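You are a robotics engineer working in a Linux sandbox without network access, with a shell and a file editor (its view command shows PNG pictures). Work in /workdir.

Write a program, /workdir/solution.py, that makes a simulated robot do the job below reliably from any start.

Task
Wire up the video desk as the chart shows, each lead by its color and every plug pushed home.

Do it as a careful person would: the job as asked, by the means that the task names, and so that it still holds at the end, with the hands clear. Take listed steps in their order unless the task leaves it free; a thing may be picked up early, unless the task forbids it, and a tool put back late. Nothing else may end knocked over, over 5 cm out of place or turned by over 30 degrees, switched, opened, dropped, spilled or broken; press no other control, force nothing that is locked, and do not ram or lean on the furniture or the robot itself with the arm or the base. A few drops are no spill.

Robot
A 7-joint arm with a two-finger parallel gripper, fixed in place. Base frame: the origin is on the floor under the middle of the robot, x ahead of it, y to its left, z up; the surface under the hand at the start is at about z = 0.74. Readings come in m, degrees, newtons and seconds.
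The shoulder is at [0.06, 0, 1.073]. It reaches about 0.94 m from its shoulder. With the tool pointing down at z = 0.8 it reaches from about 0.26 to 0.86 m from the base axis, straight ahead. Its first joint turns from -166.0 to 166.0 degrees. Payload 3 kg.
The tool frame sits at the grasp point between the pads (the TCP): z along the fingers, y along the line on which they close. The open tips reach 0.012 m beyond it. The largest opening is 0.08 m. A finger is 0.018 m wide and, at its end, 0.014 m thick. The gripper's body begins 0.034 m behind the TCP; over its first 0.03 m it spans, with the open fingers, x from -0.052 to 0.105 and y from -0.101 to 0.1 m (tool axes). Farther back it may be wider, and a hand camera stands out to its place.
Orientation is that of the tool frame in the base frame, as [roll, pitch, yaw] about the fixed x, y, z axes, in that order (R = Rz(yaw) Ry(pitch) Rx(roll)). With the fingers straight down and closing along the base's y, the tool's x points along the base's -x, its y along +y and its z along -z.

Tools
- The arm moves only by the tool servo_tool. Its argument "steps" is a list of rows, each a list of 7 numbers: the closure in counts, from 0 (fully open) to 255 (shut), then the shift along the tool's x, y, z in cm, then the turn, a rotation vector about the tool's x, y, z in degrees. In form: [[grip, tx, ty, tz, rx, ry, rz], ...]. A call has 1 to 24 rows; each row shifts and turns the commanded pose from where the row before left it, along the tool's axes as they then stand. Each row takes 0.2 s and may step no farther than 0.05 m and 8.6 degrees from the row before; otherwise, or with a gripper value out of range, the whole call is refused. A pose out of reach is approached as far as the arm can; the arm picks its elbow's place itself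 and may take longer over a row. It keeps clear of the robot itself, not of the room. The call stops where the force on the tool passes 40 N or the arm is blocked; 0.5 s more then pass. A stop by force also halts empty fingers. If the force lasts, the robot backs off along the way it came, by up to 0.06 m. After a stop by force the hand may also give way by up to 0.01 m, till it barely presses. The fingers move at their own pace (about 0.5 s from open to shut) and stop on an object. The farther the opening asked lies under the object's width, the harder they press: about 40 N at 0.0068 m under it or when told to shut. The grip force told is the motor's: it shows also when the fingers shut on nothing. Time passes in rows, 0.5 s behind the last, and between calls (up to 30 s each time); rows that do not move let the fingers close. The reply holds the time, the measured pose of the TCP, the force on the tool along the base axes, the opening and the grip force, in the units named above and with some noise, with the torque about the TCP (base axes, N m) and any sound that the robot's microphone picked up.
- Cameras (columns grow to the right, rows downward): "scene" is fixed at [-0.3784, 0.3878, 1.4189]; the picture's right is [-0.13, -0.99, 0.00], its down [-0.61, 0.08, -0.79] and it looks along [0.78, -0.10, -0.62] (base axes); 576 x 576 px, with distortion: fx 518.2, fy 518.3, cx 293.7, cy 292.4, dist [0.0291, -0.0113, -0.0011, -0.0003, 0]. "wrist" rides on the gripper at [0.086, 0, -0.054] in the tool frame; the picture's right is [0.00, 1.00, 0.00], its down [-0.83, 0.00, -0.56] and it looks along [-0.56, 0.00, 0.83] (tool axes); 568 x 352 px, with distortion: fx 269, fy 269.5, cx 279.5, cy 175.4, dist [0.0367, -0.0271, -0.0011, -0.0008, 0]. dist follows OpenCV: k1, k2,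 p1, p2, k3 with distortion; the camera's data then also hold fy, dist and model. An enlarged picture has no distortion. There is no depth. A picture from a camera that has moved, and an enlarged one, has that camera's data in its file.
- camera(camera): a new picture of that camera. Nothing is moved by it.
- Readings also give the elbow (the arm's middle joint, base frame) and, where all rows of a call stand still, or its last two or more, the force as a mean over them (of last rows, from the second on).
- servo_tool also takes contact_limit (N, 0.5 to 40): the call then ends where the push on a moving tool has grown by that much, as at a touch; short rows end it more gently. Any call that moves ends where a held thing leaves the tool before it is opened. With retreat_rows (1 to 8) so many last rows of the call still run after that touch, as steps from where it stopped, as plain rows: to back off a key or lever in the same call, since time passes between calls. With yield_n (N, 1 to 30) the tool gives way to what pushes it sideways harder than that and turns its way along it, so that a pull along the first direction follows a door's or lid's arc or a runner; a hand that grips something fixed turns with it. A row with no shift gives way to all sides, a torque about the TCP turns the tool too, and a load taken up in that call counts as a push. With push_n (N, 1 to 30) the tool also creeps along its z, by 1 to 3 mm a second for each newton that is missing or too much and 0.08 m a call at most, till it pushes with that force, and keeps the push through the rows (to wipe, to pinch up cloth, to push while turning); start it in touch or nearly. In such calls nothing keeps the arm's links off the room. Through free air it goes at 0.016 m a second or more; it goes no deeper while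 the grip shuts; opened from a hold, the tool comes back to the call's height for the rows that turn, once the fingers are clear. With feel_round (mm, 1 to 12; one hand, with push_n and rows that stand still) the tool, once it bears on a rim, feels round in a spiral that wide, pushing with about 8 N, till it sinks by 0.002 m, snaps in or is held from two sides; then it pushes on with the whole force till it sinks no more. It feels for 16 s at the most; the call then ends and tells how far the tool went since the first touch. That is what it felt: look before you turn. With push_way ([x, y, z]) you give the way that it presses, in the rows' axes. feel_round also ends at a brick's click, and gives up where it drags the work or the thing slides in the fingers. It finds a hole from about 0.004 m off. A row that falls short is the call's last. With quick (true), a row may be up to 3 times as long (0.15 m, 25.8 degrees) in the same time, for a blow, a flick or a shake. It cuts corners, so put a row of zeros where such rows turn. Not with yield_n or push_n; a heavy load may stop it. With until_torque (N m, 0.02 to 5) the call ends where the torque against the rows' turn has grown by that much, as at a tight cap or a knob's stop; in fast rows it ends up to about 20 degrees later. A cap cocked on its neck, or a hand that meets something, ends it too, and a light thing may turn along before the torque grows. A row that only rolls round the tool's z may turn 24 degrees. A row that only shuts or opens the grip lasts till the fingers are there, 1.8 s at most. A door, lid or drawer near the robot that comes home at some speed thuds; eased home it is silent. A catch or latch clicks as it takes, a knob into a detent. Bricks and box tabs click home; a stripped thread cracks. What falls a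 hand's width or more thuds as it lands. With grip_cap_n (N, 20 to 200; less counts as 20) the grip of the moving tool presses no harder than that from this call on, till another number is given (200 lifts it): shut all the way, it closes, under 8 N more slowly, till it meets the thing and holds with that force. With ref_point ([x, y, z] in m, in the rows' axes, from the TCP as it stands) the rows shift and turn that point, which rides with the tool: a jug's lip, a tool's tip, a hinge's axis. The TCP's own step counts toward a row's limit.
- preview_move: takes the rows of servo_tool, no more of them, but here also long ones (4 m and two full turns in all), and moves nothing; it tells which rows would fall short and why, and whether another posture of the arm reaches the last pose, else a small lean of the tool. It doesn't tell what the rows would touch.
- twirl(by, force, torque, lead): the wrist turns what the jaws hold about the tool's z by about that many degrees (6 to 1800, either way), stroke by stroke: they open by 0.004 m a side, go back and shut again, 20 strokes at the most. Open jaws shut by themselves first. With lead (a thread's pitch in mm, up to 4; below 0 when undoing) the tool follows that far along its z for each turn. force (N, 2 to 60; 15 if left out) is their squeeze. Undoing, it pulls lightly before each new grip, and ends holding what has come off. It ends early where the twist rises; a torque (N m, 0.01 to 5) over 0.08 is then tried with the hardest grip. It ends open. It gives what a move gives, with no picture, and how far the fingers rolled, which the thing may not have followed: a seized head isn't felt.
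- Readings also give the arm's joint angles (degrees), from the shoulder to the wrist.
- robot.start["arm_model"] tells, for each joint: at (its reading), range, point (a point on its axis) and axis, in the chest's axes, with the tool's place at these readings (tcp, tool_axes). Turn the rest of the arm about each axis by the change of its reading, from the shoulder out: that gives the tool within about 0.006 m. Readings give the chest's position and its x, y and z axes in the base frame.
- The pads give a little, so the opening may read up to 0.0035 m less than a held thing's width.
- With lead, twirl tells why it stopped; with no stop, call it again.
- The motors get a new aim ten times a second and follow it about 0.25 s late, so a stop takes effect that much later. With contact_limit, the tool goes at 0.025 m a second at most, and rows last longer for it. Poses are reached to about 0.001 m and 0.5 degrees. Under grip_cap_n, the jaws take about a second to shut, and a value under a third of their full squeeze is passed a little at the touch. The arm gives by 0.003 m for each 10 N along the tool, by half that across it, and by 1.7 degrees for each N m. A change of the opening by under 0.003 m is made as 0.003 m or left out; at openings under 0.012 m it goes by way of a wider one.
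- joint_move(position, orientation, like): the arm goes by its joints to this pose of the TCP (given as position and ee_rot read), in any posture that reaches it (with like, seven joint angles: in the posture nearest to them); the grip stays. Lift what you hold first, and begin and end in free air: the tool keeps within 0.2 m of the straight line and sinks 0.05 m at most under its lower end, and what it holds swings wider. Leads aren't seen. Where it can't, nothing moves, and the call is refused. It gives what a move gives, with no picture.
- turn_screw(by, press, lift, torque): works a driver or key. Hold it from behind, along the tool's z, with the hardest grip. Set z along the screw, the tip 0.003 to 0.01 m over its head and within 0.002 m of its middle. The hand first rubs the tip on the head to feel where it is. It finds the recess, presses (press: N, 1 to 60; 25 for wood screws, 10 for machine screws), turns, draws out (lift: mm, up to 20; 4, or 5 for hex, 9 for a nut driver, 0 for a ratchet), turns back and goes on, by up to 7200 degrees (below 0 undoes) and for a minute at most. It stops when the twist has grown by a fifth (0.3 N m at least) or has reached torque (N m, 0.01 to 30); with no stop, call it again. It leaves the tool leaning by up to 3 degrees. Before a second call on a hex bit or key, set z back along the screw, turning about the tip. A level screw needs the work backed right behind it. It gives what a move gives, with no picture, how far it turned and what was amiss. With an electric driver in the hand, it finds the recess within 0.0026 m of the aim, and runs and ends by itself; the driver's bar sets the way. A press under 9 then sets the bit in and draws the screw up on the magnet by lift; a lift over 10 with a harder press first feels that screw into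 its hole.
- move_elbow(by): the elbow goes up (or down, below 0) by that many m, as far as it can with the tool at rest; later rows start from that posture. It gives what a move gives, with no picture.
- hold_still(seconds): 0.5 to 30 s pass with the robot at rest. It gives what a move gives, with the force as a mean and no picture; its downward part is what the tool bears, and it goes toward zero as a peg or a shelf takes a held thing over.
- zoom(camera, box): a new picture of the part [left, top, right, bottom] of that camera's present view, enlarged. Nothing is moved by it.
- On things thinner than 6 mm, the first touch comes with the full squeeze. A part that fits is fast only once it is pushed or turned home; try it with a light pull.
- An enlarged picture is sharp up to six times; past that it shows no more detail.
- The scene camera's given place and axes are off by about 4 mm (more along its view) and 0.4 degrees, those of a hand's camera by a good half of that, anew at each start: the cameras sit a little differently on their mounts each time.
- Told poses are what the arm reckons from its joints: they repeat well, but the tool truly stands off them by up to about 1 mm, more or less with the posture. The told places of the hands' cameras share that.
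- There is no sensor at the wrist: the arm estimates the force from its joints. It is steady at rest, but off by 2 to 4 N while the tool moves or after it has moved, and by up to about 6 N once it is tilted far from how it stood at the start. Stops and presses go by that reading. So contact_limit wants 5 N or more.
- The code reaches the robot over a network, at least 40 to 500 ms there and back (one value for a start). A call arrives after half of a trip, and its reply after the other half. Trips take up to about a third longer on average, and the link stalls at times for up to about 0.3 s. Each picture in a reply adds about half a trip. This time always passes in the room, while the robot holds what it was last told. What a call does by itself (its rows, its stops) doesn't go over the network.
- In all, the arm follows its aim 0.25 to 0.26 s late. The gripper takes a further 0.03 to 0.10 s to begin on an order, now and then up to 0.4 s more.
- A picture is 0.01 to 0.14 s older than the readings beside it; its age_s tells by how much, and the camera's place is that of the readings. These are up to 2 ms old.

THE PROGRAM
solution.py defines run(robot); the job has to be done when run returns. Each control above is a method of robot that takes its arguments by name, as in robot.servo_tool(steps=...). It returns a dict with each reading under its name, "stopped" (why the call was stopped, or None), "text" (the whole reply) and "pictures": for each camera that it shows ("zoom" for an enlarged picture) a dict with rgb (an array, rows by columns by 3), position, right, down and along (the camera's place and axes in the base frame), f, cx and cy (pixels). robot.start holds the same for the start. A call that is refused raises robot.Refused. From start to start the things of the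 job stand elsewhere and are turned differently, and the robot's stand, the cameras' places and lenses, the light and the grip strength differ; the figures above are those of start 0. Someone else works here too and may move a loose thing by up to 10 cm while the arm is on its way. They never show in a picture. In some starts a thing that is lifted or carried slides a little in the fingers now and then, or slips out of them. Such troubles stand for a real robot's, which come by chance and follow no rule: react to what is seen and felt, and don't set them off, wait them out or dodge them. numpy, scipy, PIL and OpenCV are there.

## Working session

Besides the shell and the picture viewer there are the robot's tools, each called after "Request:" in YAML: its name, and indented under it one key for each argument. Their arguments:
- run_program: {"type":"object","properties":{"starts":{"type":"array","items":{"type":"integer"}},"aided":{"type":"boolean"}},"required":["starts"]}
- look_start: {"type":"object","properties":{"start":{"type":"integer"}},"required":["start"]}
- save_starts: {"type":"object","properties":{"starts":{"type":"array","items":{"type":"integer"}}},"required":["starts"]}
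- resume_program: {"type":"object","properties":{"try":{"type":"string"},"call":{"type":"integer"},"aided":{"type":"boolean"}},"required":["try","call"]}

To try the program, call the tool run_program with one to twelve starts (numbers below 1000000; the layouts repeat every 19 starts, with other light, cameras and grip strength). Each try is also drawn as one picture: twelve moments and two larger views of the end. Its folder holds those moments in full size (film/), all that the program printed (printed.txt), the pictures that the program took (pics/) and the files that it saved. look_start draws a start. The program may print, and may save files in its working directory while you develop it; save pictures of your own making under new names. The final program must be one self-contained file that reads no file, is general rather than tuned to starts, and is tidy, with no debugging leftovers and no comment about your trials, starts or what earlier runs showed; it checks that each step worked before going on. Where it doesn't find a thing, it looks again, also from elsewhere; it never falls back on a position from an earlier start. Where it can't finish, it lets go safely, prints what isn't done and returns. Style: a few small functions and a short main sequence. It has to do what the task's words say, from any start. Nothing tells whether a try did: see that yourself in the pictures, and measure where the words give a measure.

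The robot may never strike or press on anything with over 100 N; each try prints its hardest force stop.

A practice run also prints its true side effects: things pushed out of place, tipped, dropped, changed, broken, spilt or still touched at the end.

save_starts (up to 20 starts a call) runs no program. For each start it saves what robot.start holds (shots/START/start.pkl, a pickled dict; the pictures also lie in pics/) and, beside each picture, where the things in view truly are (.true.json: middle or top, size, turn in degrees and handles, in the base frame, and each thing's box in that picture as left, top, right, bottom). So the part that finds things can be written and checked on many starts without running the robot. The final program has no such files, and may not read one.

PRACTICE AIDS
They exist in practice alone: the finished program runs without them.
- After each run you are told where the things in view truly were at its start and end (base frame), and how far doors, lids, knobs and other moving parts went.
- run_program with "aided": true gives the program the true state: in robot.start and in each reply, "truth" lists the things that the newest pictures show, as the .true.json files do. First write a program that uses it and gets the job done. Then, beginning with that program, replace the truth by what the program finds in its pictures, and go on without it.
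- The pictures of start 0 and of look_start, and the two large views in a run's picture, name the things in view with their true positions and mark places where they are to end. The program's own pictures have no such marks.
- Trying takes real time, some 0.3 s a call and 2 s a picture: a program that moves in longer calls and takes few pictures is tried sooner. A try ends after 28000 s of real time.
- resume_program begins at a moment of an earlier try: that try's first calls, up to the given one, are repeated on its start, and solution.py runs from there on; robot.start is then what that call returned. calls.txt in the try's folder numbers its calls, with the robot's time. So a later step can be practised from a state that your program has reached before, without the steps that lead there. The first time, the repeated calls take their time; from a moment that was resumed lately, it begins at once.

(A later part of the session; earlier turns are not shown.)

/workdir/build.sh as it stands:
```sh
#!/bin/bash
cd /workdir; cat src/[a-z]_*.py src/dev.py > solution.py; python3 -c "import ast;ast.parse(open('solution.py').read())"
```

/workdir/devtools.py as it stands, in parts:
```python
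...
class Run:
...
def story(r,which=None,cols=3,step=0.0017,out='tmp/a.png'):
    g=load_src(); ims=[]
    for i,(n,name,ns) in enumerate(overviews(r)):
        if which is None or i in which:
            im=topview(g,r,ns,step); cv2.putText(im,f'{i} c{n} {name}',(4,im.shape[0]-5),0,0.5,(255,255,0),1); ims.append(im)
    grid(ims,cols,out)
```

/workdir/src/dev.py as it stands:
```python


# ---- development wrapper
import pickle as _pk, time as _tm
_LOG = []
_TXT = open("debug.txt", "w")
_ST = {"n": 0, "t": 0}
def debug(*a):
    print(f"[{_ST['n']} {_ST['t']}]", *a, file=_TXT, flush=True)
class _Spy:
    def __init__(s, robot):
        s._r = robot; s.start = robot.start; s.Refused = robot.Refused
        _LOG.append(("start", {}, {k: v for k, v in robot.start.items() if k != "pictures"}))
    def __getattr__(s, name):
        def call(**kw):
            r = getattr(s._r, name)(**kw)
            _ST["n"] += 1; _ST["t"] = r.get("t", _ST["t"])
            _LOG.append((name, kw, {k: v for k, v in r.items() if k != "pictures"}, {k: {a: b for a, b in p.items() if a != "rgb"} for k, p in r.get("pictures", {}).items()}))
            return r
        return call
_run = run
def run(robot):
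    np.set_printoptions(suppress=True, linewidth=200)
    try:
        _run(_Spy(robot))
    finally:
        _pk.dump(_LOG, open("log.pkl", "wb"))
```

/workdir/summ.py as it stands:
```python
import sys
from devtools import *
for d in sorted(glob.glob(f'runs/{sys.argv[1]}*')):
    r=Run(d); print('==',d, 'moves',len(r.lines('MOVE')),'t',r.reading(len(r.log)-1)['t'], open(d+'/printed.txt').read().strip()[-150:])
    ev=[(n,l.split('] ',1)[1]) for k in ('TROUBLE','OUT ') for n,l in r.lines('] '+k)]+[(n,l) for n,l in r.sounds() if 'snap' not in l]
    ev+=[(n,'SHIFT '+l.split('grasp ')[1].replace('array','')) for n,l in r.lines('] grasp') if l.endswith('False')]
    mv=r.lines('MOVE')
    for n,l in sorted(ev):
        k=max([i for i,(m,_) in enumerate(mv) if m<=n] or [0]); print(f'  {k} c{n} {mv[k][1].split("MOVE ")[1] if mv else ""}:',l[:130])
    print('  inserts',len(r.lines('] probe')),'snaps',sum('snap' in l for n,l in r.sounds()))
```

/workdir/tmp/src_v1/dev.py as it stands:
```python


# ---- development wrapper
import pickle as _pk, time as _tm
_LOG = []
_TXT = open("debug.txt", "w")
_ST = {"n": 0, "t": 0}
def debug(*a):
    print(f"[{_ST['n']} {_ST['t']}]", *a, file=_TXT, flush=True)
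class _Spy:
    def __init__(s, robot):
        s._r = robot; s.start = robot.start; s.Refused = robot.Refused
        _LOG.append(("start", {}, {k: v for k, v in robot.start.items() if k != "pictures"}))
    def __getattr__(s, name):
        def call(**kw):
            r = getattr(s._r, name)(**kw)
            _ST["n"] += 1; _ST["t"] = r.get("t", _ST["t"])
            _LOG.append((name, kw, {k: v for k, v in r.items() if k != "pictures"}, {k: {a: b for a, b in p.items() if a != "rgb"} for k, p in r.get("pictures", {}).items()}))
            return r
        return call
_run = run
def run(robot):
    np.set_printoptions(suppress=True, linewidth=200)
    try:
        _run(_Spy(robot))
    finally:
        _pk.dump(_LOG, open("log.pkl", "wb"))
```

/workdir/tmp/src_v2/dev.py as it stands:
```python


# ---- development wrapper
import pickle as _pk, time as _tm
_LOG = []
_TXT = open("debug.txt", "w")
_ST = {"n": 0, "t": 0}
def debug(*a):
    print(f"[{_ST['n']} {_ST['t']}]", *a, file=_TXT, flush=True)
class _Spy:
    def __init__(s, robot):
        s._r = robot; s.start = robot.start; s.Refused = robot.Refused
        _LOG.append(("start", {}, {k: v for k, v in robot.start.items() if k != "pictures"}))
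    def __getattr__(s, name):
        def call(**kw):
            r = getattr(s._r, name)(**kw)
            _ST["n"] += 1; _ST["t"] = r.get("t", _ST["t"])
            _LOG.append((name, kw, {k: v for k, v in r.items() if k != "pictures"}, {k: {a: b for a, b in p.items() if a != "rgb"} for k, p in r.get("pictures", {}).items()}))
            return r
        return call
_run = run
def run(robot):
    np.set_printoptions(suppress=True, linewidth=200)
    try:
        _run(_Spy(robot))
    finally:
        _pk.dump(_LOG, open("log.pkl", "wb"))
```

View /workdir/tmp/a.png

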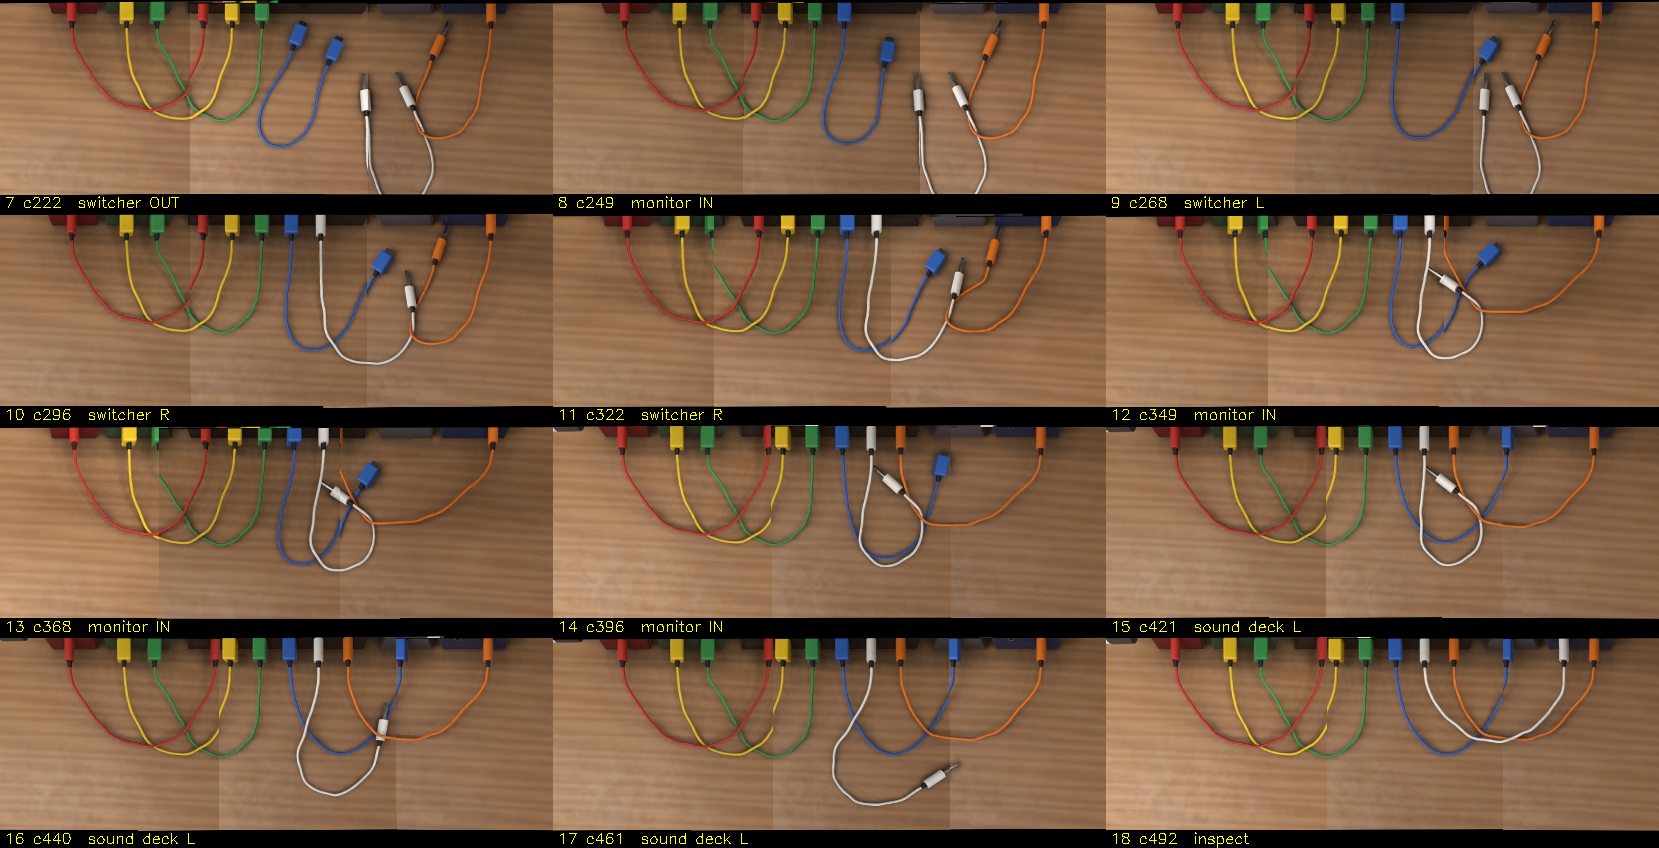

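```bash
cd /workdir && ./build.sh
```

```text
(no output)
```

Request:
run_program:
  starts: [31,32,35,36,37,23,28,33,34]

```text
start 31: the program ran to its end; ended at 943 s after 476 calls; force stops 0; side effects: none; picture: runs/016_start31/film.png
truly, at the start (base frame, m): red lead middle [0.331, 0.175, 0.743]; red jack plug middle [0.415, 0.272, 0.747], turned -56.0 degrees; red jack plug middle [0.452, 0.217, 0.747], turned -56.0 degrees; yellow lead middle [0.41, 0.092, 0.743]; yellow video plug middle [0.518, 0.14, 0.747], turned -82.0 degrees; yellow video plug middle [0.527, 0.075, 0.747], turned -82.0 degrees; green lead middle [0.398, -0.046, 0.743]; green video plug middle [0.501, 0.012, 0.747], turned -77.0 degrees; green video plug middle [0.516, -0.052, 0.747], turned -77.0 degrees; blue lead middle [0.433, -0.166, 0.743]; blue video plug middle [0.551, -0.162, 0.747], turned -104.0 degrees; blue video plug middle [0.535, -0.226, 0.747], turned -104.0 degrees; white lead middle [0.425, -0.397, 0.743]; white jack plug middle [0.511, -0.303, 0.747], turned -57.0 degrees; white jack plug middle [0.547, -0.358, 0.747], turned -57.0 degrees; orange lead middle [0.411, -0.585, 0.743]
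truly, at the end (base frame, m): red lead middle [0.478, 0.108, 0.758]; red jack plug middle [0.588, 0.225, 0.776], turned -90.0 degrees; red jack plug middle [0.588, -0.005, 0.776], turned -90.0 degrees; yellow lead middle [0.472, 0.046, 0.757]; yellow video plug middle [0.577, 0.139, 0.776], turned -90.0 degrees; yellow video plug middle [0.577, -0.051, 0.776], turned -91.0 degrees; green lead middle [0.472, -0.006, 0.756]; green video plug middle [0.577, 0.091, 0.776], turned -90.0 degrees; green video plug middle [0.577, -0.097, 0.776], turned -90.0 degrees; blue lead middle [0.474, -0.241, 0.757]; blue video plug middle [0.578, -0.143, 0.776], turned -90.0 degrees; blue video plug middle [0.577, -0.34, 0.776], turned -91.0 degrees; white lead middle [0.48, -0.312, 0.759]; white jack plug middle [0.588, -0.189, 0.776], turned -90.0 degrees; white jack plug middle [0.588, -0.431, 0.776], turned -90.0 degrees; orange lead middle [0.481, -0.355, 0.76]
All plugs are home.

start 32: the program ran to its end; ended at 777 s after 449 calls; force stops 1, the hardest at 40 N; side effects: none; picture: runs/016_start32/film.png
truly, at the start (base frame, m): red lead middle [0.439, -0.066, 0.743]; red jack plug middle [0.531, -0.155, 0.747], turned -149.0 degrees; red jack plug middle [0.475, -0.189, 0.747], turned -149.0 degrees; yellow lead middle [0.338, -0.25, 0.743]; yellow video plug middle [0.453, -0.28, 0.747], turned -121.0 degrees; yellow video plug middle [0.419, -0.336, 0.747], turned -121.0 degrees; green lead middle [0.27, -0.36, 0.743]; green video plug middle [0.363, -0.433, 0.747], turned -144.0 degrees; green video plug middle [0.31, -0.471, 0.747], turned -144.0 degrees; blue lead middle [0.059, -0.438, 0.743]; blue video plug middle [0.182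, -0.44, 0.747], turned -104.0 degrees; blue video plug middle [0.153, -0.494, 0.747], turned -103.0 degrees; white lead middle [0.046, -0.533, 0.744]; white jack plug middle [0.149, -0.606, 0.747], turned -138.0 degrees; white jack plug middle [0.114, -0.637, 0.747], turned -133.0 degrees; orange lead middle [-0.069, -0.656, 0.743]
truly, at the end (base frame, m): red lead middle [0.409, -0.27, 0.759]; red jack plug middle [0.575, -0.257, 0.776], turned -135.0 degrees; red jack plug middle [0.412, -0.419, 0.776], turned -135.0 degrees; yellow lead middle [0.382, -0.292, 0.757]; yellow video plug middle [0.507, -0.31, 0.776], turned -135.0 degrees; yellow video plug middle [0.372, -0.444, 0.776], turned -135.0 degrees; green lead middle [0.331, -0.336, 0.759]; green video plug middle [0.473, -0.344, 0.776], turned -135.0 degrees; green video plug middle [0.34, -0.477, 0.776], turned -135.0 degrees; blue lead middle [0.166, -0.504, 0.756]; blue video plug middle [0.307, -0.51, 0.776], turned -135.0 degrees; blue video plug middle [0.168, -0.649, 0.776], turned -135.0 degrees; white lead middle [0.121, -0.559, 0.759]; white jack plug middle [0.282, -0.55, 0.776], turned -135.0 degrees; white jack plug middle [0.111, -0.721, 0.776], turned -135.0 degrees; orange lead middle [0.09, -0.591, 0.757]
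All plugs are home.

start 35: the program ran to its end; ended at 858 s after 473 calls; force stops 1, the hardest at 40 N; side effects: none; picture: runs/016_start35/film.png
truly, at the start (base frame, m): red lead middle [0.156, 0.55, 0.743]; red jack plug middle [0.187, 0.674, 0.747], turned -29.0 degrees; red jack plug middle [0.245, 0.642, 0.747], turned -29.0 degrees; yellow lead middle [0.201, 0.449, 0.743]; yellow video plug middle [0.294, 0.523, 0.747], turned -68.0 degrees; yellow video plug middle [0.319, 0.458, 0.747], turned -65.0 degrees; green lead middle [0.296, 0.428, 0.744]; green video plug middle [0.385, 0.504, 0.747], turned -66.0 degrees; green video plug middle [0.413, 0.444, 0.747], turned -70.0 degrees; blue lead middle [0.42, 0.302, 0.743]; blue video plug middle [0.526, 0.355, 0.747], turned -79.0 degrees; blue video plug middle [0.538, 0.29, 0.747], turned -79.0 degrees; white lead middle [0.493, 0.116, 0.743]; white jack plug middle [0.575, 0.215, 0.747], turned -55.0 degrees; white jack plug middle [0.613, 0.161, 0.747], turned -55.0 degrees; orange lead middle [0.603, 0.065, 0.743]
truly, at the end (base frame, m): red lead middle [0.296, 0.521, 0.759]; red jack plug middle [0.292, 0.681, 0.776], turned -45.0 degrees; red jack plug middle [0.455, 0.518, 0.776], turned -45.0 degrees; yellow lead middle [0.337, 0.472, 0.756]; yellow video plug middle [0.345, 0.613, 0.776], turned -45.0 degrees; yellow video plug middle [0.479, 0.478, 0.776], turned -45.0 degrees; green lead middle [0.371, 0.437, 0.758]; green video plug middle [0.379, 0.579, 0.776], turned -44.0 degrees; green video plug middle [0.512, 0.446, 0.776], turned -45.0 degrees; blue lead middle [0.54, 0.27, 0.756]; blue video plug middle [0.545, 0.413, 0.776], turned -44.0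 degrees; blue video plug middle [0.684, 0.274, 0.776], turned -45.0 degrees; white lead middle [0.591, 0.233, 0.757]; white jack plug middle [0.585, 0.388, 0.776], turned -45.0 degrees; white jack plug middle [0.756, 0.217, 0.776], turned -45.0 degrees; orange lead middle [0.629, 0.192, 0.759]
All plugs are home.

start 36: the program ran to its end; ended at 1068 s after 573 calls; force stops 1, the hardest at 43 N; side effects: none; picture: runs/016_start36/film.png
truly, at the start (base frame, m): red lead middle [0.181, 0.443, 0.743]; red jack plug middle [0.243, 0.554, 0.747], turned -44.0 degrees; red jack plug middle [0.29, 0.509, 0.747], turned -44.0 degrees; yellow lead middle [0.293, 0.419, 0.743]; yellow video plug middle [0.396, 0.477, 0.747], turned -77.0 degrees; yellow video plug middle [0.411, 0.413, 0.747], turned -77.0 degrees; green lead middle [0.42, 0.22, 0.743]; green video plug middle [0.457, 0.332, 0.747], turned -34.0 degrees; green video plug middle [0.511, 0.295, 0.747], turned -34.0 degrees; blue lead middle [0.519, 0.098, 0.743]; blue video plug middle [0.527, 0.216, 0.747], turned -20.0 degrees; blue video plug middle [0.589, 0.194, 0.747], turned -20.0 degrees; white lead middle [0.665, 0.036, 0.743]; white jack plug middle [0.673, 0.163, 0.747], turned -19.0 degrees; white jack plug middle [0.735, 0.143, 0.747], turned -20.0 degrees; orange lead middle [0.701, -0.019, 0.745]
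truly, at the end (base frame, m): red lead middle [0.367, 0.45, 0.758]; red jack plug middle [0.363, 0.61, 0.776], turned -45.0 degrees; red jack plug middle [0.525, 0.448, 0.776], turned -45.0 degrees; yellow lead middle [0.408, 0.402, 0.756]; yellow video plug middle [0.416, 0.542, 0.776], turned -45.0 degrees; yellow video plug middle [0.55, 0.408, 0.776], turned -45.0 degrees; green lead middle [0.442, 0.367, 0.759]; green video plug middle [0.45, 0.508, 0.776], turned -45.0 degrees; green video plug middle [0.583, 0.375, 0.776], turned -45.0 degrees; blue lead middle [0.613, 0.197, 0.759]; blue video plug middle [0.616, 0.342, 0.776], turned -43.0 degrees; blue video plug middle [0.755, 0.203, 0.776], turned -45.0 degrees; white lead middle [0.664, 0.158, 0.757]; white jack plug middle [0.656, 0.317, 0.776], turned -45.0 degrees; white jack plug middle [0.827, 0.146, 0.776], turned -45.0 degrees; orange lead middle [0.698, 0.124, 0.758]
All plugs are home.

start 37: the program ran to its end; ended at 1181 s after 588 calls; force stops 1, the hardest at 40 N; side effects: none; picture: runs/016_start37/film.png
truly, at the start (base frame, m): red lead middle [0.148, 0.417, 0.743]; red jack plug middle [0.219, 0.523, 0.747], turned -49.0 degrees; red jack plug middle [0.262, 0.474, 0.747], turned -49.0 degrees; yellow lead middle [0.33, 0.241, 0.743]; yellow video plug middle [0.383, 0.347, 0.747], turned -43.0 degrees; yellow video plug middle [0.431, 0.302, 0.747], turned -43.0 degrees; green lead middle [0.369, 0.373, 0.744]; green video plug middle [0.455, 0.455, 0.747], turned -66.0 degrees; green video plug middle [0.482, 0.395, 0.747], turned -66.0 degrees; blue lead middle [0.512, 0.224, 0.743]; blue video plug middle [0.548, 0.336, 0.747], turned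 -34.0 degrees; blue video plug middle [0.603, 0.299, 0.747], turned -34.0 degrees; white lead middle [0.599, 0.131, 0.743]; white jack plug middle [0.673, 0.235, 0.747], turned -50.0 degrees; white jack plug middle [0.715, 0.185, 0.747], turned -50.0 degrees; orange lead middle [0.593, -0.019, 0.743]
truly, at the end (base frame, m): red lead middle [0.365, 0.452, 0.759]; yellow lead middle [0.41, 0.399, 0.757]; yellow video plug middle [0.551, 0.407, 0.776], turned -45.0 degrees; green lead middle [0.441, 0.368, 0.756]; green video plug middle [0.583, 0.375, 0.776], turned -45.0 degrees; blue lead middle [0.631, 0.192, 0.756]; blue video plug middle [0.616, 0.342, 0.776], turned -45.0 degrees; blue video plug middle [0.755, 0.203, 0.776], turned -45.0 degrees; white lead middle [0.662, 0.162, 0.757]; white jack plug middle [0.655, 0.317, 0.776], turned -45.0 degrees; white jack plug middle [0.826, 0.146, 0.776], turned -46.0 degrees; orange lead middle [0.697, 0.124, 0.761]; orange jack plug middle [0.688, 0.285, 0.776], turned -45.0 degrees; orange jack plug middle [0.86, 0.112, 0.776], turned -45.0 degrees; desk calendar middle [1.209, 0.177, 0.805], turned -59.0 degrees
All plugs are home.

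start 23: the program ran to its end; ended at 968 s after 572 calls; force stops 0; side effects: none; picture: runs/016_start23/film.png
truly, at the start (base frame, m): red lead middle [0.267, 0.498, 0.743]; red jack plug middle [0.362, 0.598, 0.747], turned -51.0 degrees; red jack plug middle [0.381, 0.53, 0.747], turned -59.0 degrees; yellow lead middle [0.333, 0.416, 0.743]; yellow video plug middle [0.414, 0.492, 0.747], turned -67.0 degrees; yellow video plug middle [0.453, 0.442, 0.747], turned -63.0 degrees; green lead middle [0.405, 0.286, 0.743]; green video plug middle [0.486, 0.372, 0.747], turned -60.0 degrees; green video plug middle [0.519, 0.315, 0.747], turned -60.0 degrees; blue lead middle [0.498, 0.196, 0.743]; blue video plug middle [0.582, 0.279, 0.747], turned -61.0 degrees; blue video plug middle [0.613, 0.222, 0.747], turned -61.0 degrees; white lead middle [0.631, 0.148, 0.743]; white jack plug middle [0.73, 0.23, 0.747], turned -65.0 degrees; white jack plug middle [0.757, 0.17, 0.747], turned -65.0 degrees; orange lead middle [0.85, -0.027, 0.743]
truly, at the end (base frame, m): red lead middle [0.4, 0.487, 0.759]; red jack plug middle [0.398, 0.645, 0.776], turned -45.0 degrees; red jack plug middle [0.561, 0.483, 0.776], turned -45.0 degrees; yellow lead middle [0.445, 0.435, 0.757]; yellow video plug middle [0.451, 0.577, 0.776], turned -45.0 degrees; yellow video plug middle [0.586, 0.443, 0.776], turned -45.0 degrees; green lead middle [0.478, 0.401, 0.757]; green video plug middle [0.485, 0.543, 0.776], turned -45.0 degrees; green video plug middle [0.618, 0.41, 0.776], turned -45.0 degrees; blue lead middle [0.648, 0.233, 0.758]; blue video plug middle [0.651, 0.378, 0.776], turned -44.0 degrees; blue video plug middle [0.79,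 0.239, 0.776], turned -45.0 degrees; white lead middle [0.702, 0.19, 0.757]; white jack plug middle [0.691, 0.353, 0.776], turned -45.0 degrees; white jack plug middle [0.862, 0.182, 0.776], turned -45.0 degrees; orange lead middle [0.733, 0.159, 0.759]
All plugs are home.

start 28: the program ran to its end; ended at 773 s after 470 calls; force stops 0; side effects: none; picture: runs/016_start28/film.png
truly, at the start (base frame, m): red lead middle [0.292, 0.267, 0.743]; red jack plug middle [0.419, 0.255, 0.747], turned -110.0 degrees; red jack plug middle [0.396, 0.194, 0.747], turned -110.0 degrees; yellow lead middle [0.38, 0.1, 0.743]; yellow video plug middle [0.498, 0.095, 0.747], turned -109.0 degrees; yellow video plug middle [0.477, 0.032, 0.747], turned -109.0 degrees; green lead middle [0.444, -0.01, 0.743]; green video plug middle [0.566, -0.01, 0.747], turned -112.0 degrees; green video plug middle [0.54, -0.071, 0.747], turned -112.0 degrees; blue lead middle [0.404, -0.183, 0.743]; blue video plug middle [0.521, -0.168, 0.747], turned -99.0 degrees; blue video plug middle [0.511, -0.234, 0.747], turned -99.0 degrees; white lead middle [0.352, -0.376, 0.743]; white jack plug middle [0.462, -0.31, 0.747], turned -74.0 degrees; white jack plug middle [0.481, -0.374, 0.747], turned -74.0 degrees; orange lead middle [0.315, -0.47, 0.743]
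truly, at the end (base frame, m): red lead middle [0.478, 0.109, 0.759]; red jack plug middle [0.588, 0.225, 0.776], turned -90.0 degrees; red jack plug middle [0.588, -0.005, 0.776], turned -90.0 degrees; yellow lead middle [0.472, 0.047, 0.756]; yellow video plug middle [0.577, 0.139, 0.776], turned -90.0 degrees; yellow video plug middle [0.577, -0.051, 0.775], turned -90.0 degrees; green lead middle [0.472, -0.009, 0.757]; green video plug middle [0.577, 0.091, 0.776], turned -90.0 degrees; green video plug middle [0.577, -0.097, 0.776], turned -91.0 degrees; blue lead middle [0.473, -0.241, 0.758]; blue video plug middle [0.577, -0.143, 0.776], turned -90.0 degrees; blue video plug middle [0.577, -0.34, 0.776], turned -90.0 degrees; white lead middle [0.481, -0.313, 0.756]; white jack plug middle [0.588, -0.189, 0.776], turned -90.0 degrees; white jack plug middle [0.588, -0.431, 0.776], turned -90.0 degrees; orange lead middle [0.481, -0.355, 0.758]
All plugs are home.

start 33: the program ran to its end; ended at 1352 s after 698 calls; force stops 0; side effects: none; picture: runs/016_start33/film.png
truly, at the start (base frame, m): red lead middle [0.193, 0.464, 0.743]; red jack plug middle [0.268, 0.565, 0.747], turned -48.0 degrees; red jack plug middle [0.312, 0.516, 0.747], turned -48.0 degrees; yellow lead middle [0.226, 0.316, 0.743]; yellow video plug middle [0.244, 0.433, 0.747], turned -25.0 degrees; yellow video plug middle [0.304, 0.405, 0.747], turned -25.0 degrees; green lead middle [0.484, 0.227, 0.744]; green video plug middle [0.542, 0.331, 0.748], turned -44.0 degrees; green video plug middle [0.587, 0.283, 0.747], turned -46.0 degrees; blue lead middle [0.443, 0.258, 0.744]; blue video plug middle [0.425, 0.374, 0.747], turned -8.0 degrees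; blue video plug middle [0.491, 0.366, 0.747], turned -7.0 degrees; white lead middle [0.557, 0.04, 0.743]; white jack plug middle [0.603, 0.16, 0.747], turned -36.0 degrees; white jack plug middle [0.656, 0.121, 0.747], turned -36.0 degrees; orange lead middle [0.566, -0.07, 0.743]
truly, at the end (base frame, m): red lead middle [0.292, 0.454, 0.759]; red jack plug middle [0.292, 0.61, 0.776], turned -45.0 degrees; red jack plug middle [0.455, 0.447, 0.776], turned -45.0 degrees; yellow lead middle [0.337, 0.402, 0.757]; yellow video plug middle [0.345, 0.542, 0.776], turned -45.0 degrees; yellow video plug middle [0.48, 0.408, 0.776], turned -45.0 degrees; green lead middle [0.511, 0.273, 0.768]; green video plug middle [0.448, 0.351, 0.753], turned -140.0 degrees; green video plug middle [0.512, 0.375, 0.776], turned 135.0 degrees; blue lead middle [0.531, 0.225, 0.759]; blue video plug middle [0.545, 0.343, 0.776], turned -46.0 degrees; blue video plug middle [0.684, 0.203, 0.776], turned -46.0 degrees; white lead middle [0.589, 0.163, 0.759]; white jack plug middle [0.585, 0.317, 0.776], turned -45.0 degrees; white jack plug middle [0.756, 0.146, 0.776], turned -46.0 degrees; orange lead middle [0.628, 0.122, 0.761]
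Not plugged in: receiver CAM B

start 34: the program ran to its end; ended at 864 s after 522 calls; force stops 0; side effects: none; picture: runs/016_start34/film.png
truly, at the start (base frame, m): red lead middle [0.244, 0.447, 0.743]; red jack plug middle [0.295, 0.538, 0.747], turned -19.0 degrees; red jack plug middle [0.357, 0.516, 0.747], turned -19.0 degrees; yellow lead middle [0.266, 0.303, 0.744]; yellow video plug middle [0.338, 0.398, 0.748], turned -54.0 degrees; yellow video plug middle [0.376, 0.343, 0.747], turned -53.0 degrees; green lead middle [0.323, 0.402, 0.743]; green video plug middle [0.421, 0.468, 0.747], turned -72.0 degrees; green video plug middle [0.441, 0.405, 0.747], turned -72.0 degrees; blue lead middle [0.541, 0.217, 0.743]; blue video plug middle [0.584, 0.327, 0.747], turned -37.0 degrees; blue video plug middle [0.636, 0.287, 0.747], turned -37.0 degrees; white lead middle [0.522, 0.099, 0.744]; white jack plug middle [0.57, 0.218, 0.748], turned -37.0 degrees; white jack plug middle [0.623, 0.178, 0.747], turned -37.0 degrees; orange lead middle [0.662, -0.044, 0.743]
truly, at the end (base frame, m): red lead middle [0.359, 0.465, 0.76]; red jack plug middle [0.363, 0.61, 0.776], turned -45.0 degrees; red jack plug middle [0.525, 0.448, 0.776], turned -45.0 degrees; yellow lead middle [0.406, 0.402, 0.758]; yellow video plug middle [0.416, 0.542, 0.776], turned -45.0 degrees; yellow video plug middle [0.55, 0.408, 0.776], turned -46.0 degrees; green lead middle [0.442, 0.367, 0.757]; green video plug middle [0.45, 0.508, 0.776], turned -45.0 degrees; green video plug middle [0.583, 0.375, 0.776], turned -45.0 degrees; blue lead middle [0.609, 0.202, 0.756]; blue video plug middle [0.615, 0.342, 0.776], turned -45.0 degrees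; blue video plug middle [0.755, 0.203, 0.776], turned -45.0 degrees; white lead middle [0.664, 0.158, 0.758]; white jack plug middle [0.656, 0.317, 0.776], turned -45.0 degrees; orange lead middle [0.7, 0.121, 0.759]; orange jack plug middle [0.688, 0.285, 0.776], turned -45.0 degrees
All plugs are home.
```

```bash
cd /workdir && python3 summ.py 016 | cut -c1-150; python3 -c "
from devtools import *
r=Run('016_start33'); story(r,range(0,15))"
```

```text
== runs/016_start23 moves 21 t 967.5 All plugs are home.
  3 c123 receiver CAM B: SHIFT 0.0 [-0.004  0.     0.008] [-180.   14. -180.] 0.033 [-0.07 -0.05] 1 False
  5 c171 monitor IN: SHIFT 0.0 [-0.004 -0.     0.008] [180.  14. 180.] 0.033 [-0.05  0.02] 1 False
  6 c191 monitor IN: SHIFT 0.0 [-0.004  0.     0.008] [180.  14. 180.] 0.033 [-0.01  0.03] 1 False
  11 c328 switcher MIC: SHIFT 0.4 [-0.004 -0.     0.008] [180.  14. 180.] 0.022 [-0.02  0.05] 1 False
  12 c347 switcher MIC: SHIFT 0.0 [-0.004 -0.     0.008] [180.  14. 180.] 0.027 [-0.02  0.02] 1 False
  13 c366 receiver CAM B: SHIFT 0.0 [-0.004  0.     0.008] [-180.   14. -180.] 0.033 [-0.03 -0.08] 1 False
  14 c385 switcher IN 1: SHIFT 0.0 [-0.004 -0.     0.008] [180.  14. 180.] 0.033 [-0.1   0.02] 1 False
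  15 c404 receiver CAM A: SHIFT 0.0 [-0.004 -0.     0.008] [180.  14. 180.] 0.033 [-0.09  0.01] 1 False
  inserts 12 snaps 12
== runs/016_start28 moves 16 t 772.6 All plugs are home.
  7 c233 monitor IN: SHIFT 0.0 [-0.004  0.     0.008] [-180.   14. -180.] 0.033 [-0.09  0.05] 1 False
  8 c252 monitor IN: SHIFT 0.0 [-0.004  0.     0.008] [-180.   14. -180.] 0.033 [-0.05  0.02] 1 False
  9 c271 switcher L: SHIFT 0.0 [-0.004  0.     0.008] [-180.   14. -180.] 0.027 [-0.07 -0.  ] 1 False
  inserts 12 snaps 12
== runs/016_start31 moves 16 t 942.2 All plugs are home.
  8 c265 monitor IN: SHIFT 0.0 [-0.004  0.     0.008] [-180.   14. -180.] 0.033 [-0.1   0.04] 1 False
  9 c284 monitor IN: SHIFT 0.0 [-0.004  0.     0.008] [-180.   14. -180.] 0.033 [-0.02  0.02] 1 False
  10 c303 switcher L: SHIFT 0.0 [-0.004  0.     0.008] [180.  14. 180.] 0.027 [-0.1  -0.08] 1 False
  inserts 12 snaps 12
== runs/016_start32 moves 15 t 777.0 All plugs are home.
  7 c235 sound deck L: SHIFT 0.0 [-0.004  0.     0.008] [180.  14. 180.] 0.027 [-0.   -0.03] 1 False
  11 c339 switcher IN 1: SHIFT 0.0 [-0.004  0.     0.008] [180.  14. 180.] 0.033 [-0.03 -0.02] 1 False
  inserts 12 snaps 12
== runs/016_start33 moves 30 t 1351.9 Not plugged in: receiver CAM B
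  1 c66 switcher MIC: SHIFT 0.0 [-0.004  0.     0.008] [-180.   14. -180.] 0.027 [-0.04  0.04] 1 False
  2 c85 switcher MIC: SHIFT 0.0 [-0.004  0.     0.008] [180.  14. 180.] 0.027 [-0.    0.03] 1 False
  5 c159 switcher L: SHIFT 0.0 [-0.004  0.     0.008] [-180.   14. -180.] 0.027 [-0.09 -0.  ] 1 False
  7 c208 switcher IN 1: SHIFT 0.0 [-0.004  0.     0.008] [-180.   14. -180.] 0.033 [-0.1   0.02] 1 False
  8 c227 switcher OUT: SHIFT 0.37 [-0.004  0.     0.008] [180.  14. 170.] 0.038 [-0.   -0.07] 1 False
  11 c300 switcher OUT: SHIFT 0.02 [-0.004  0.     0.008] [180.  14. 180.] 0.033 [-0.03 -0.01] 1 False
  12 c320 switcher OUT: SHIFT 0.01 [-0.004  0.     0.008] [-180.   14. -180.] 0.033 [0.039 0.011] 4 False
  13 c342 switcher R: SHIFT 3.07 [-0.004  0.     0.008] [-180.   14. -180.] 0.022 [-0.05 -0.07] 1 False
  13 c346 switcher R: TROUBLE the fingers met something
  14 c358 switcher OUT: SHIFT 0.88 [0.006 0.    0.008] [180.  14. 170.] 0.038 [-0.03 -0.01] 1 False
  15 c377 switcher R: SHIFT 3.16 [-0.004  0.     0.008] [180.  14. 180.] 0.027 [-0.06 -0.08] 1 False
  15 c381 switcher R: TROUBLE the fingers met something
  16 c394 switcher R: SHIFT 2.77 [-0.032 -0.001  0.006] [-180.    6. -172.] 0.019 [-0.1  -0.09] 1 False
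  16 c398 switcher R: TROUBLE the fingers met something
  17 c410 switcher OUT: SHIFT 1.53 [-0.004  0.     0.008] [-180.   14. -180.] 0.033 [0.029 0.011] 4 False
  18 c432 switcher OUT: SHIFT 2.18 [0.001 0.    0.008] [180.  14. 170.] 0.038 [-0.03 -0.01] 1 False
  19 c451 switcher R: SHIFT 3.07 [-0.062 -0.005  0.006] [-180.    6. -172.] 0.019 [-0.1  -0.09] 1 False
  19 c455 switcher R: TROUBLE the fingers met something
  20 c467 switcher R: SHIFT 3.46 [-0.032 -0.001  0.006] [-180.    6. -172.] 0.014 [-0.1  -0.08] 1 False
  20 c477 switcher R: heard: thud
  21 c486 switcher R: SHIFT 0.04 [-0.004  0.     0.008] [180.  14. 180.] 0.027 [ 0.027 -0.078] 4 False
  22 c508 switcher R: SHIFT 0.1 [-0.004 -0.     0.008] [180.  14. 180.] 0.027 [-0.   -0.03] 1 False
  24 c556 switcher L: SHIFT 1.39 [-0.092 -0.003  0.006] [-180.    6. -172.] 0.019 [-0.06 -0.1 ] 1 False
  27 c632 switcher IN 2: SHIFT 6.32 [0.006 0.001 0.008] [180.  14. 160.] 0.043 [-0.01 -0.04] 1 False
  inserts 11 snaps 11
== runs/016_start34 moves 16 t 864.0 All plugs are home.
  6 c209 switcher R: SHIFT 0.0 [-0.004  0.     0.008] [180.  14. 180.] 0.027 [-0.08 -0.03] 1 False
  7 c228 monitor IN: SHIFT 0.16 [-0.008  0.     0.008] [180.  14. 180.] 0.033 [-0.03 -0.1 ] 1 False
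  9 c322 sound deck L: TROUBLE the plug does not go in
  inserts 19 snaps 12
== runs/016_start35 moves 16 t 858.0 All plugs are home.
  8 c260 monitor IN: SHIFT 0.0 [-0.004  0.     0.008] [-180.   14. -180.] 0.033 [ 0.04 -0.07] 1 False
  11 c336 switcher R: SHIFT 0.0 [-0.004  0.     0.008] [180.  14. 180.] 0.027 [-0.08 -0.03] 1 False
  12 c356 sound deck L: SHIFT 0.0 [-0.004  0.     0.008] [-180.   14. -180.] 0.027 [ 0.097 -0.012] 4 False
  inserts 12 snaps 12
== runs/016_start36 moves 20 t 1067.1 All plugs are home.
  2 c94 receiver CAM B: SHIFT 0.0 [-0.004  0.     0.008] [-180.   14. -180.] 0.033 [-0.07 -0.04] 1 False
  3 c113 switcher IN 1: SHIFT 0.2 [ 0.001 -0.     0.008] [180.  14. 180.] 0.033 [-0.09  0.02] 4 False
  3 c127 switcher IN 1: TROUBLE the arm was stopped: stopped in row 3: the force on the tool changed by as much as was ask
  4 c139 receiver CAM B: SHIFT 0.0 [-0.004  0.     0.008] [-180.   14. -180.] 0.033 [-0.04 -0.08] 1 False
  5 c158 monitor IN: SHIFT 0.0 [-0.004  0.     0.008] [-180.   14. -180.] 0.033 [-0.1  -0.04] 1 False
  6 c178 monitor IN: SHIFT 0.0 [-0.004  0.     0.008] [-180.   14. -180.] 0.033 [-0.03  0.01] 1 False
  12 c344 receiver CAM B: SHIFT 0.48 [-0.015  0.     0.008] [-180.   14. -180.] 0.033 [-0.03 -0.06] 1 False
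  14 c402 receiver CAM B: SHIFT 0.43 [-0.004 -0.     0.008] [180.  14. 180.] 0.033 [-0.   -0.06] 1 False
  inserts 13 snaps 12
== runs/016_start37 moves 22 t 1180.3 All plugs are home.
  1 c63 switcher MIC: SHIFT 0.0 [-0.004  0.     0.008] [180.  14. 180.] 0.027 [-0.   -0.03] 1 False
  3 c115 switcher IN 2: SHIFT 0.0 [-0.004 -0.     0.008] [-180.   14. -180.] 0.033 [-0.    0.06] 1 False
  5 c160 sound deck L: SHIFT 0.0 [-0.004 -0.     0.008] [180.  14. 180.] 0.027 [-0.02 -0.06] 1 False
  11 c321 switcher MIC: SHIFT 1.03 [-0.032  0.     0.006] [180.   6. 176.] 0.019 [-0.02  0.05] 1 False
  15 c423 switcher OUT: SHIFT 2.72 [-0.048  0.     0.007] [180.  14. 166.] 0.024 [-0.03 -0.02] 1 False
  15 c427 switcher OUT: TROUBLE the fingers met something
  16 c439 switcher OUT: SHIFT 4.44 [-0.159  0.041  0.006] [180.   6. 156.] 0.014 [-0.04 -0.  ] 1 False
  17 c458 switcher OUT: SHIFT 1.76 [-0.139  0.052  0.006] [-180.    6.  156.] 0.019 [-0.03 -0.01] 1 False
  18 c479 switcher OUT: SHIFT 2.25 [0.006 0.    0.008] [180.  14. 180.] 0.033 [-0.027  0.017] 4 False
  18 c494 switcher OUT: TROUBLE the arm was stopped: stopped in row 3: the force on the tool changed by as much as was ask
  19 c506 switcher OUT: SHIFT 4.03 [-0.008 -0.     0.008] [-180.   14. -180.] 0.033 [-0.07 -0.03] 1 False
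  inserts 12 snaps 12
```

View /workdir/tmp/a.png

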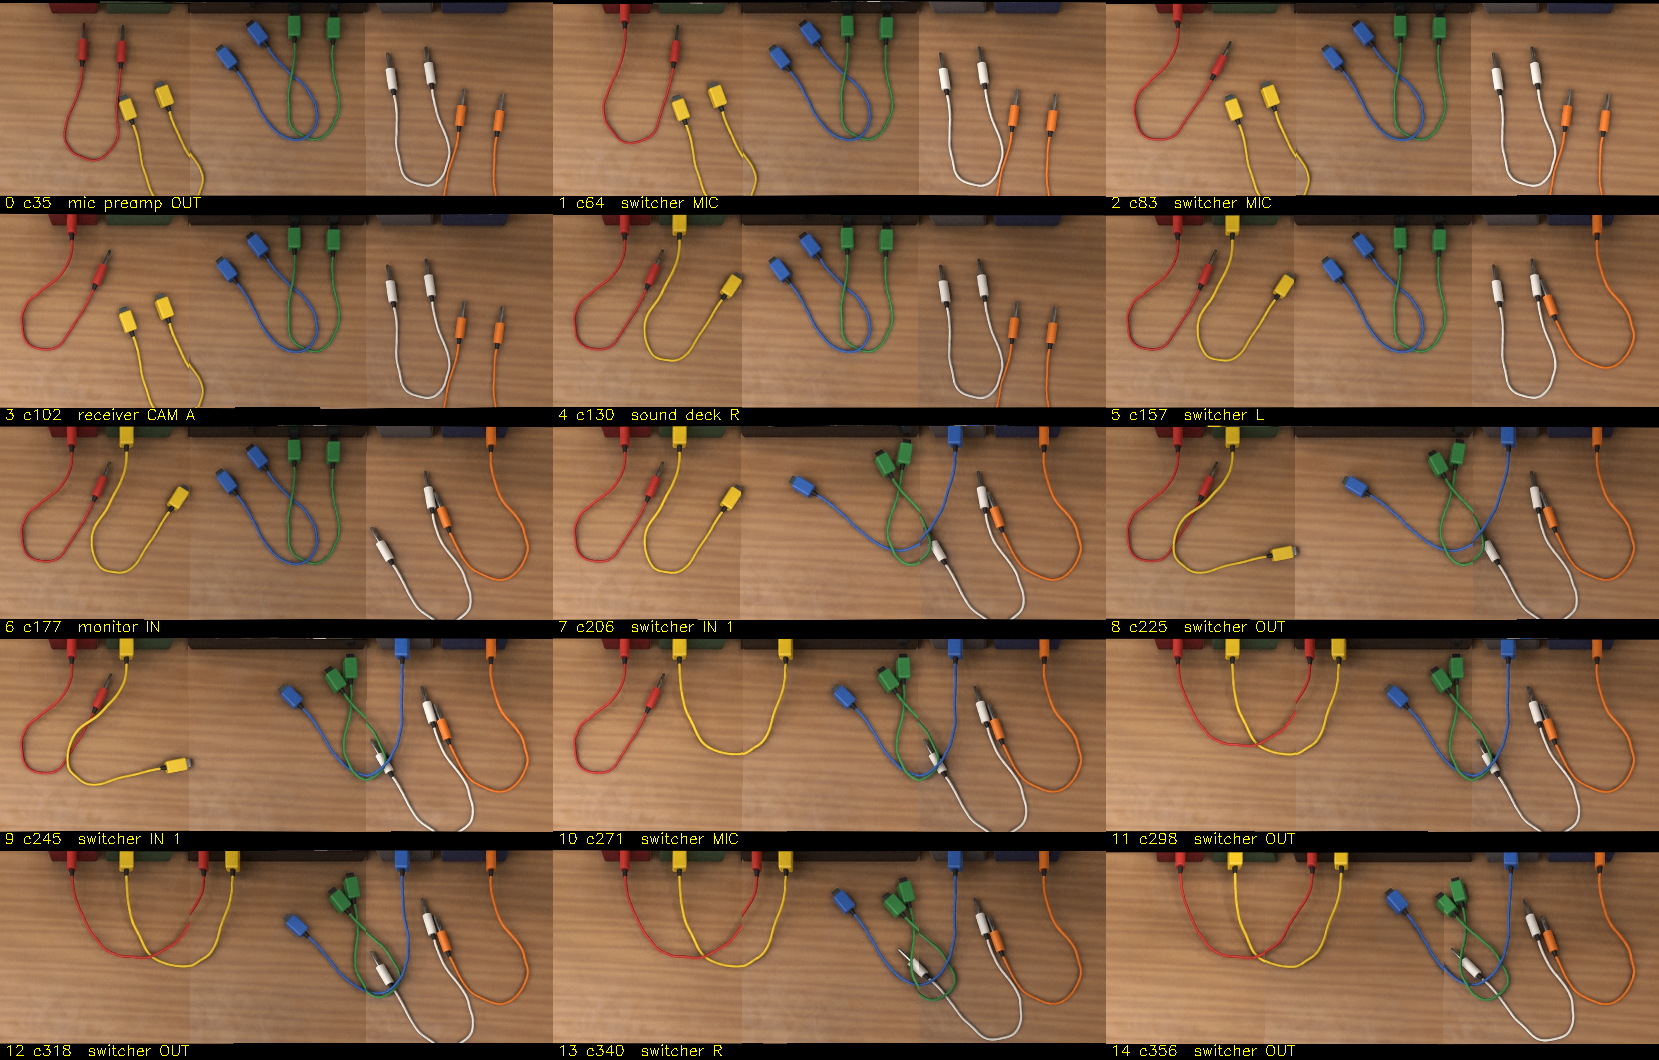

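```bash
cd /workdir && python3 -c "
from devtools import *
r=Run('016_start33'); story(r,range(15,30))"; awk '/MOVE/{n++} n==0 || n==6' runs/016_start33/debug.txt | cut -c1-130; grep -n "hold\|probe\|press" runs/016_start34/debug.txt | cut -c1-110 | sed -n '38,80p'
```

```text
[27 31.4] calib 41 [-7.73  3.84 -0.1  -0.07 -0.86 -0.64 -3.33 -0.04  0.09 -0.01 -0.   -0.08 -0.    0.07 -0.07 -0.01 -0.02] [0.12 0
[27 31.4] calib 41 [ 0.05 -0.22 -0.1  -0.01 -0.86 -0.89 -3.19 -0.05  0.08 -0.    0.   -0.09 -0.02  0.05 -0.05  0.   -0.02] [0.08 0
[27 31.4] desk 0.540602188991007 0.3712998115853811 0.7398961580595727 45.04399748915813 -0.000862981716589106 -0.0008870205998802
[35 47.5]   option mic preamp OUT [-0.064  0.33 ] 0 0.0 True 2 0.0
[35 47.5]   option switcher MIC [-0.068  0.264] 0 0.0 True 2 11.0
[35 47.5]   option switcher MIC [-0.068  0.264] 0 0.0 [-0.06  0.03] 1 3.44
[35 47.5]   option receiver CAM A [-0.165  0.254] 24 2.45 True 2 12.45
[35 47.5]   option switcher IN 1 [-0.143  0.191] 16 0.0 True 2 14.84
[35 47.5]   option switcher IN 1 [-0.143  0.191] 16 0.0 [-0.08 -0.03] 1 8.85
[35 47.5]   option receiver CAM B [-0.025 -0.03 ] 0 0.6 True 2 3.51
[35 47.5]   option receiver CAM B [-0.025 -0.03 ] 0 0.6 [-0.1   0.03] 4 7.18
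[35 47.5]   option switcher IN 2 [-0.027 -0.096] 0 0.48 True 2 10.48
[35 47.5]   option switcher IN 2 [-0.027 -0.096] 0 0.48 [-0.04 -0.07] 1 6.11
[35 47.5]   option switcher OUT [-0.078  0.084] 40 0.01 True 2 10.01
[35 47.5]   option switcher OUT [-0.078  0.084] 40 0.01 [-0.07 -0.  ] 1 5.15
[35 47.5]   option monitor IN [-0.036  0.033] 32 0.97 True 2 9.32
[35 47.5]   option monitor IN [-0.036  0.033] 32 0.97 [-0.1  -0.09] 4 6.14
[35 47.5]   option switcher L [-0.113 -0.194] 8 0.0 True 2 12.03
[35 47.5]   option switcher L [-0.113 -0.194] 8 0.0 [-0.1   0.02] 1 2.63
[35 47.5]   option sound deck L [-0.102 -0.259] 8 0.0 True 2 5.0
[35 47.5]   option switcher R [-0.175 -0.312] -8 0.0 True 2 11.91
[35 47.5]   option switcher R [-0.175 -0.312] -8 0.0 [-0.02  0.07] 4 3.16
[35 47.5]   option sound deck R [-0.184 -0.377] -8 0.0 True 2 2.5
[157 276.4] MOVE switcher L
[159 285.4] hover [-0.1154 -0.1948  0.0075] [0.  0.  8.5]
[159 285.4]   option switcher L [-0.115 -0.195] 9 0.0 True 2 11.51
[159 285.4]   option switcher L [-0.115 -0.195] 9 0.0 [-0.09 -0.  ] 1 2.23
[159 285.4] grasp 0.0 [-0.004  0.     0.008] [-180.   14. -180.] 0.027 [-0.09 -0.  ] 1 False
[165 296.6] closed 0.0138 [-1.0, 0.2, -0.6] [-0.0001 -0.0006  0.0003]
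[177 315.5]   option switcher MIC [-0.085  0.301] -24 1.95 True 2 12.01
[177 315.5]   option switcher MIC [-0.085  0.301] -24 1.95 [-0.02  0.03] 1 18.66
[177 315.5]   option switcher IN 1 [-0.105  0.168] -32 0.0 True 2 16.07
[177 315.5]   option switcher IN 1 [-0.105  0.168] -32 0.0 [-0.1   0.03] 1 5.21
[177 315.5]   option receiver CAM B [-0.026 -0.03 ] 0 0.48 True 2 12.65
[177 315.5]   option receiver CAM B [-0.026 -0.03 ] 0 0.48 [-0.1   0.03] 4 6.97
[177 315.5]   option switcher IN 2 [-0.027 -0.096] 0 0.48 True 2 10.48
[177 315.5]   option switcher IN 2 [-0.027 -0.096] 0 0.48 [-0.04 -0.07] 1 4.28
[177 315.5]   option switcher OUT [-0.078  0.084] 40 0.01 True 2 10.01
[177 315.5]   option switcher OUT [-0.078  0.084] 40 0.01 [-0.07 -0.  ] 1 9.31
[177 315.5]   option monitor IN [-0.036  0.033] 32 0.97 True 2 0.97
[177 315.5]   option monitor IN [-0.036  0.033] 32 0.97 [-0.1  -0.09] 4 6.13
[177 315.5]   option switcher L [-0.195 -0.183] 32 0.0 True 2 11.94
[177 315.5]   option sound deck L [-0.105 -0.26 ] 8 2.57 [-0.1   0.02] 1 5.12
[177 315.5]   option switcher R [-0.137 -0.284] 24 2.03 True 2 13.39
[177 315.5]   option switcher R [-0.137 -0.284] 24 2.03 [-0.06  0.04] 4 4.02
229:[273 462.0] press [-0.0195 -0.0691  0.0443] [-27.9   2.3   5.4] 1 True
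243:[295 501.5] hold [-2.   0.1  0.7] [-0.   0.6 -0.2] 0.0138
244:[297 506.6] probe [-0.0294  0.     -0.0011] True 0
246:[300 511.2] hold [0.  0.  0.3] [ 0.  -0.7 -0.1] 0.0138
247:[304 518.2] probe [-0.029  -0.0006 -0.    ] True 0
249:[307 522.8] hold [-0.1  0.1 -0.4] [-0.  -0.1  0. ] 0.0138
250:[311 530.0] probe [-0.0286 -0.0002 -0.0019] True 0
252:[314 534.5] hold [ 0.2  0.1 -0.6] [-0.  -2.6  0. ] 0.0135
253:[318 541.6] probe [-0.0305  0.0002 -0.0013] True 0
269:[345 596.2] hold [ 3.7  0.2 -0.3] [-0.   0.9 -0. ] 0.0138
270:[349 603.6] probe [-0.0176  0.0006  0.0003] False 0
271:[350 606.4] press [-0.0374 -0.3113  0.0433] [-12.4   0.6  -0.2] 0 True
272:[351 607.6] press [-0.034  -0.3111  0.0434] [-11.7   0.2   0.4] 0 True
273:[352 608.7] press [-0.032  -0.3113  0.0429] [-19.7   2.1   2.6] 1 True
274:[353 609.7] press [-0.0319 -0.3112  0.0429] [-23.9   3.4   2.8] 1 True
286:[376 654.0] hold [-1.2 -0.1  1.1] [0.  0.8 0.2] 0.0138
287:[380 661.3] probe [-0.0281  0.     -0.0007] True 0
289:[383 665.9] hold [ 0.1  0.2 -0.1] [-0.  -0.5  0.2] 0.0138
290:[386 672.9] probe [-0.0199 -0.0003 -0.0001] False 0
291:[387 675.9] press [-0.0255 -0.1154  0.0427] [-26.3   2.2   5.9] 0 True
292:[388 677.0] press [-0.0214 -0.1154  0.0426] [-28.    3.6   4.8] 0 True
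293:[389 678.2] press [-0.0187 -0.1152  0.0425] [-30.6   3.    5.8] 1 True
294:[390 679.2] press [-0.0187 -0.1151  0.0425] [-36.3   2.8   7.2] 1 True
305:[412 715.5] hold [ 2.5  0.2 -0.7] [ 0.   0.7 -0. ] 0.0201
306:[416 723.9] probe [-0.0008 -0.0001 -0.0005] False 0
307:[417 725.0] press [-0.0293 -0.2202  0.0437] [-12.9   3.7   2. ] 1 True
308:[418 726.0] press [-0.0283 -0.2203  0.044 ] [-16.1   4.1   3.4] 1 True
319:[441 768.3] hold [11.2  0.3 -3.5] [-0.1 -4.5 -0. ] 0.0198
320:[445 776.3] probe [-0.002  -0.0002 -0.0006] False 0
321:[446 777.7] press [-0.0376  0.2589  0.049 ] [-22.7  -2.6   6.8] 1 True
322:[447 778.6] press [-0.0376  0.259   0.0491] [-28.6  -2.    8.6] 1 True
330:[469 812.1] hold [ 3.2 -0.  -0.6] [ 0.1  1.6 -0. ] 0.0204
331:[473 821.0] probe [-0.0019 -0.0002 -0.0001] False 0
332:[474 822.2] press [-0.0228  0.2108  0.0441] [-13.1  -0.8   1.9] 1 True
333:[475 823.2] press [-0.0215  0.2106  0.0441] [-17.    0.1   3.3] 1 True
334:[476 824.1] press [-0.0215  0.2106  0.0441] [-22.5   0.1   4.6] 1 True
```

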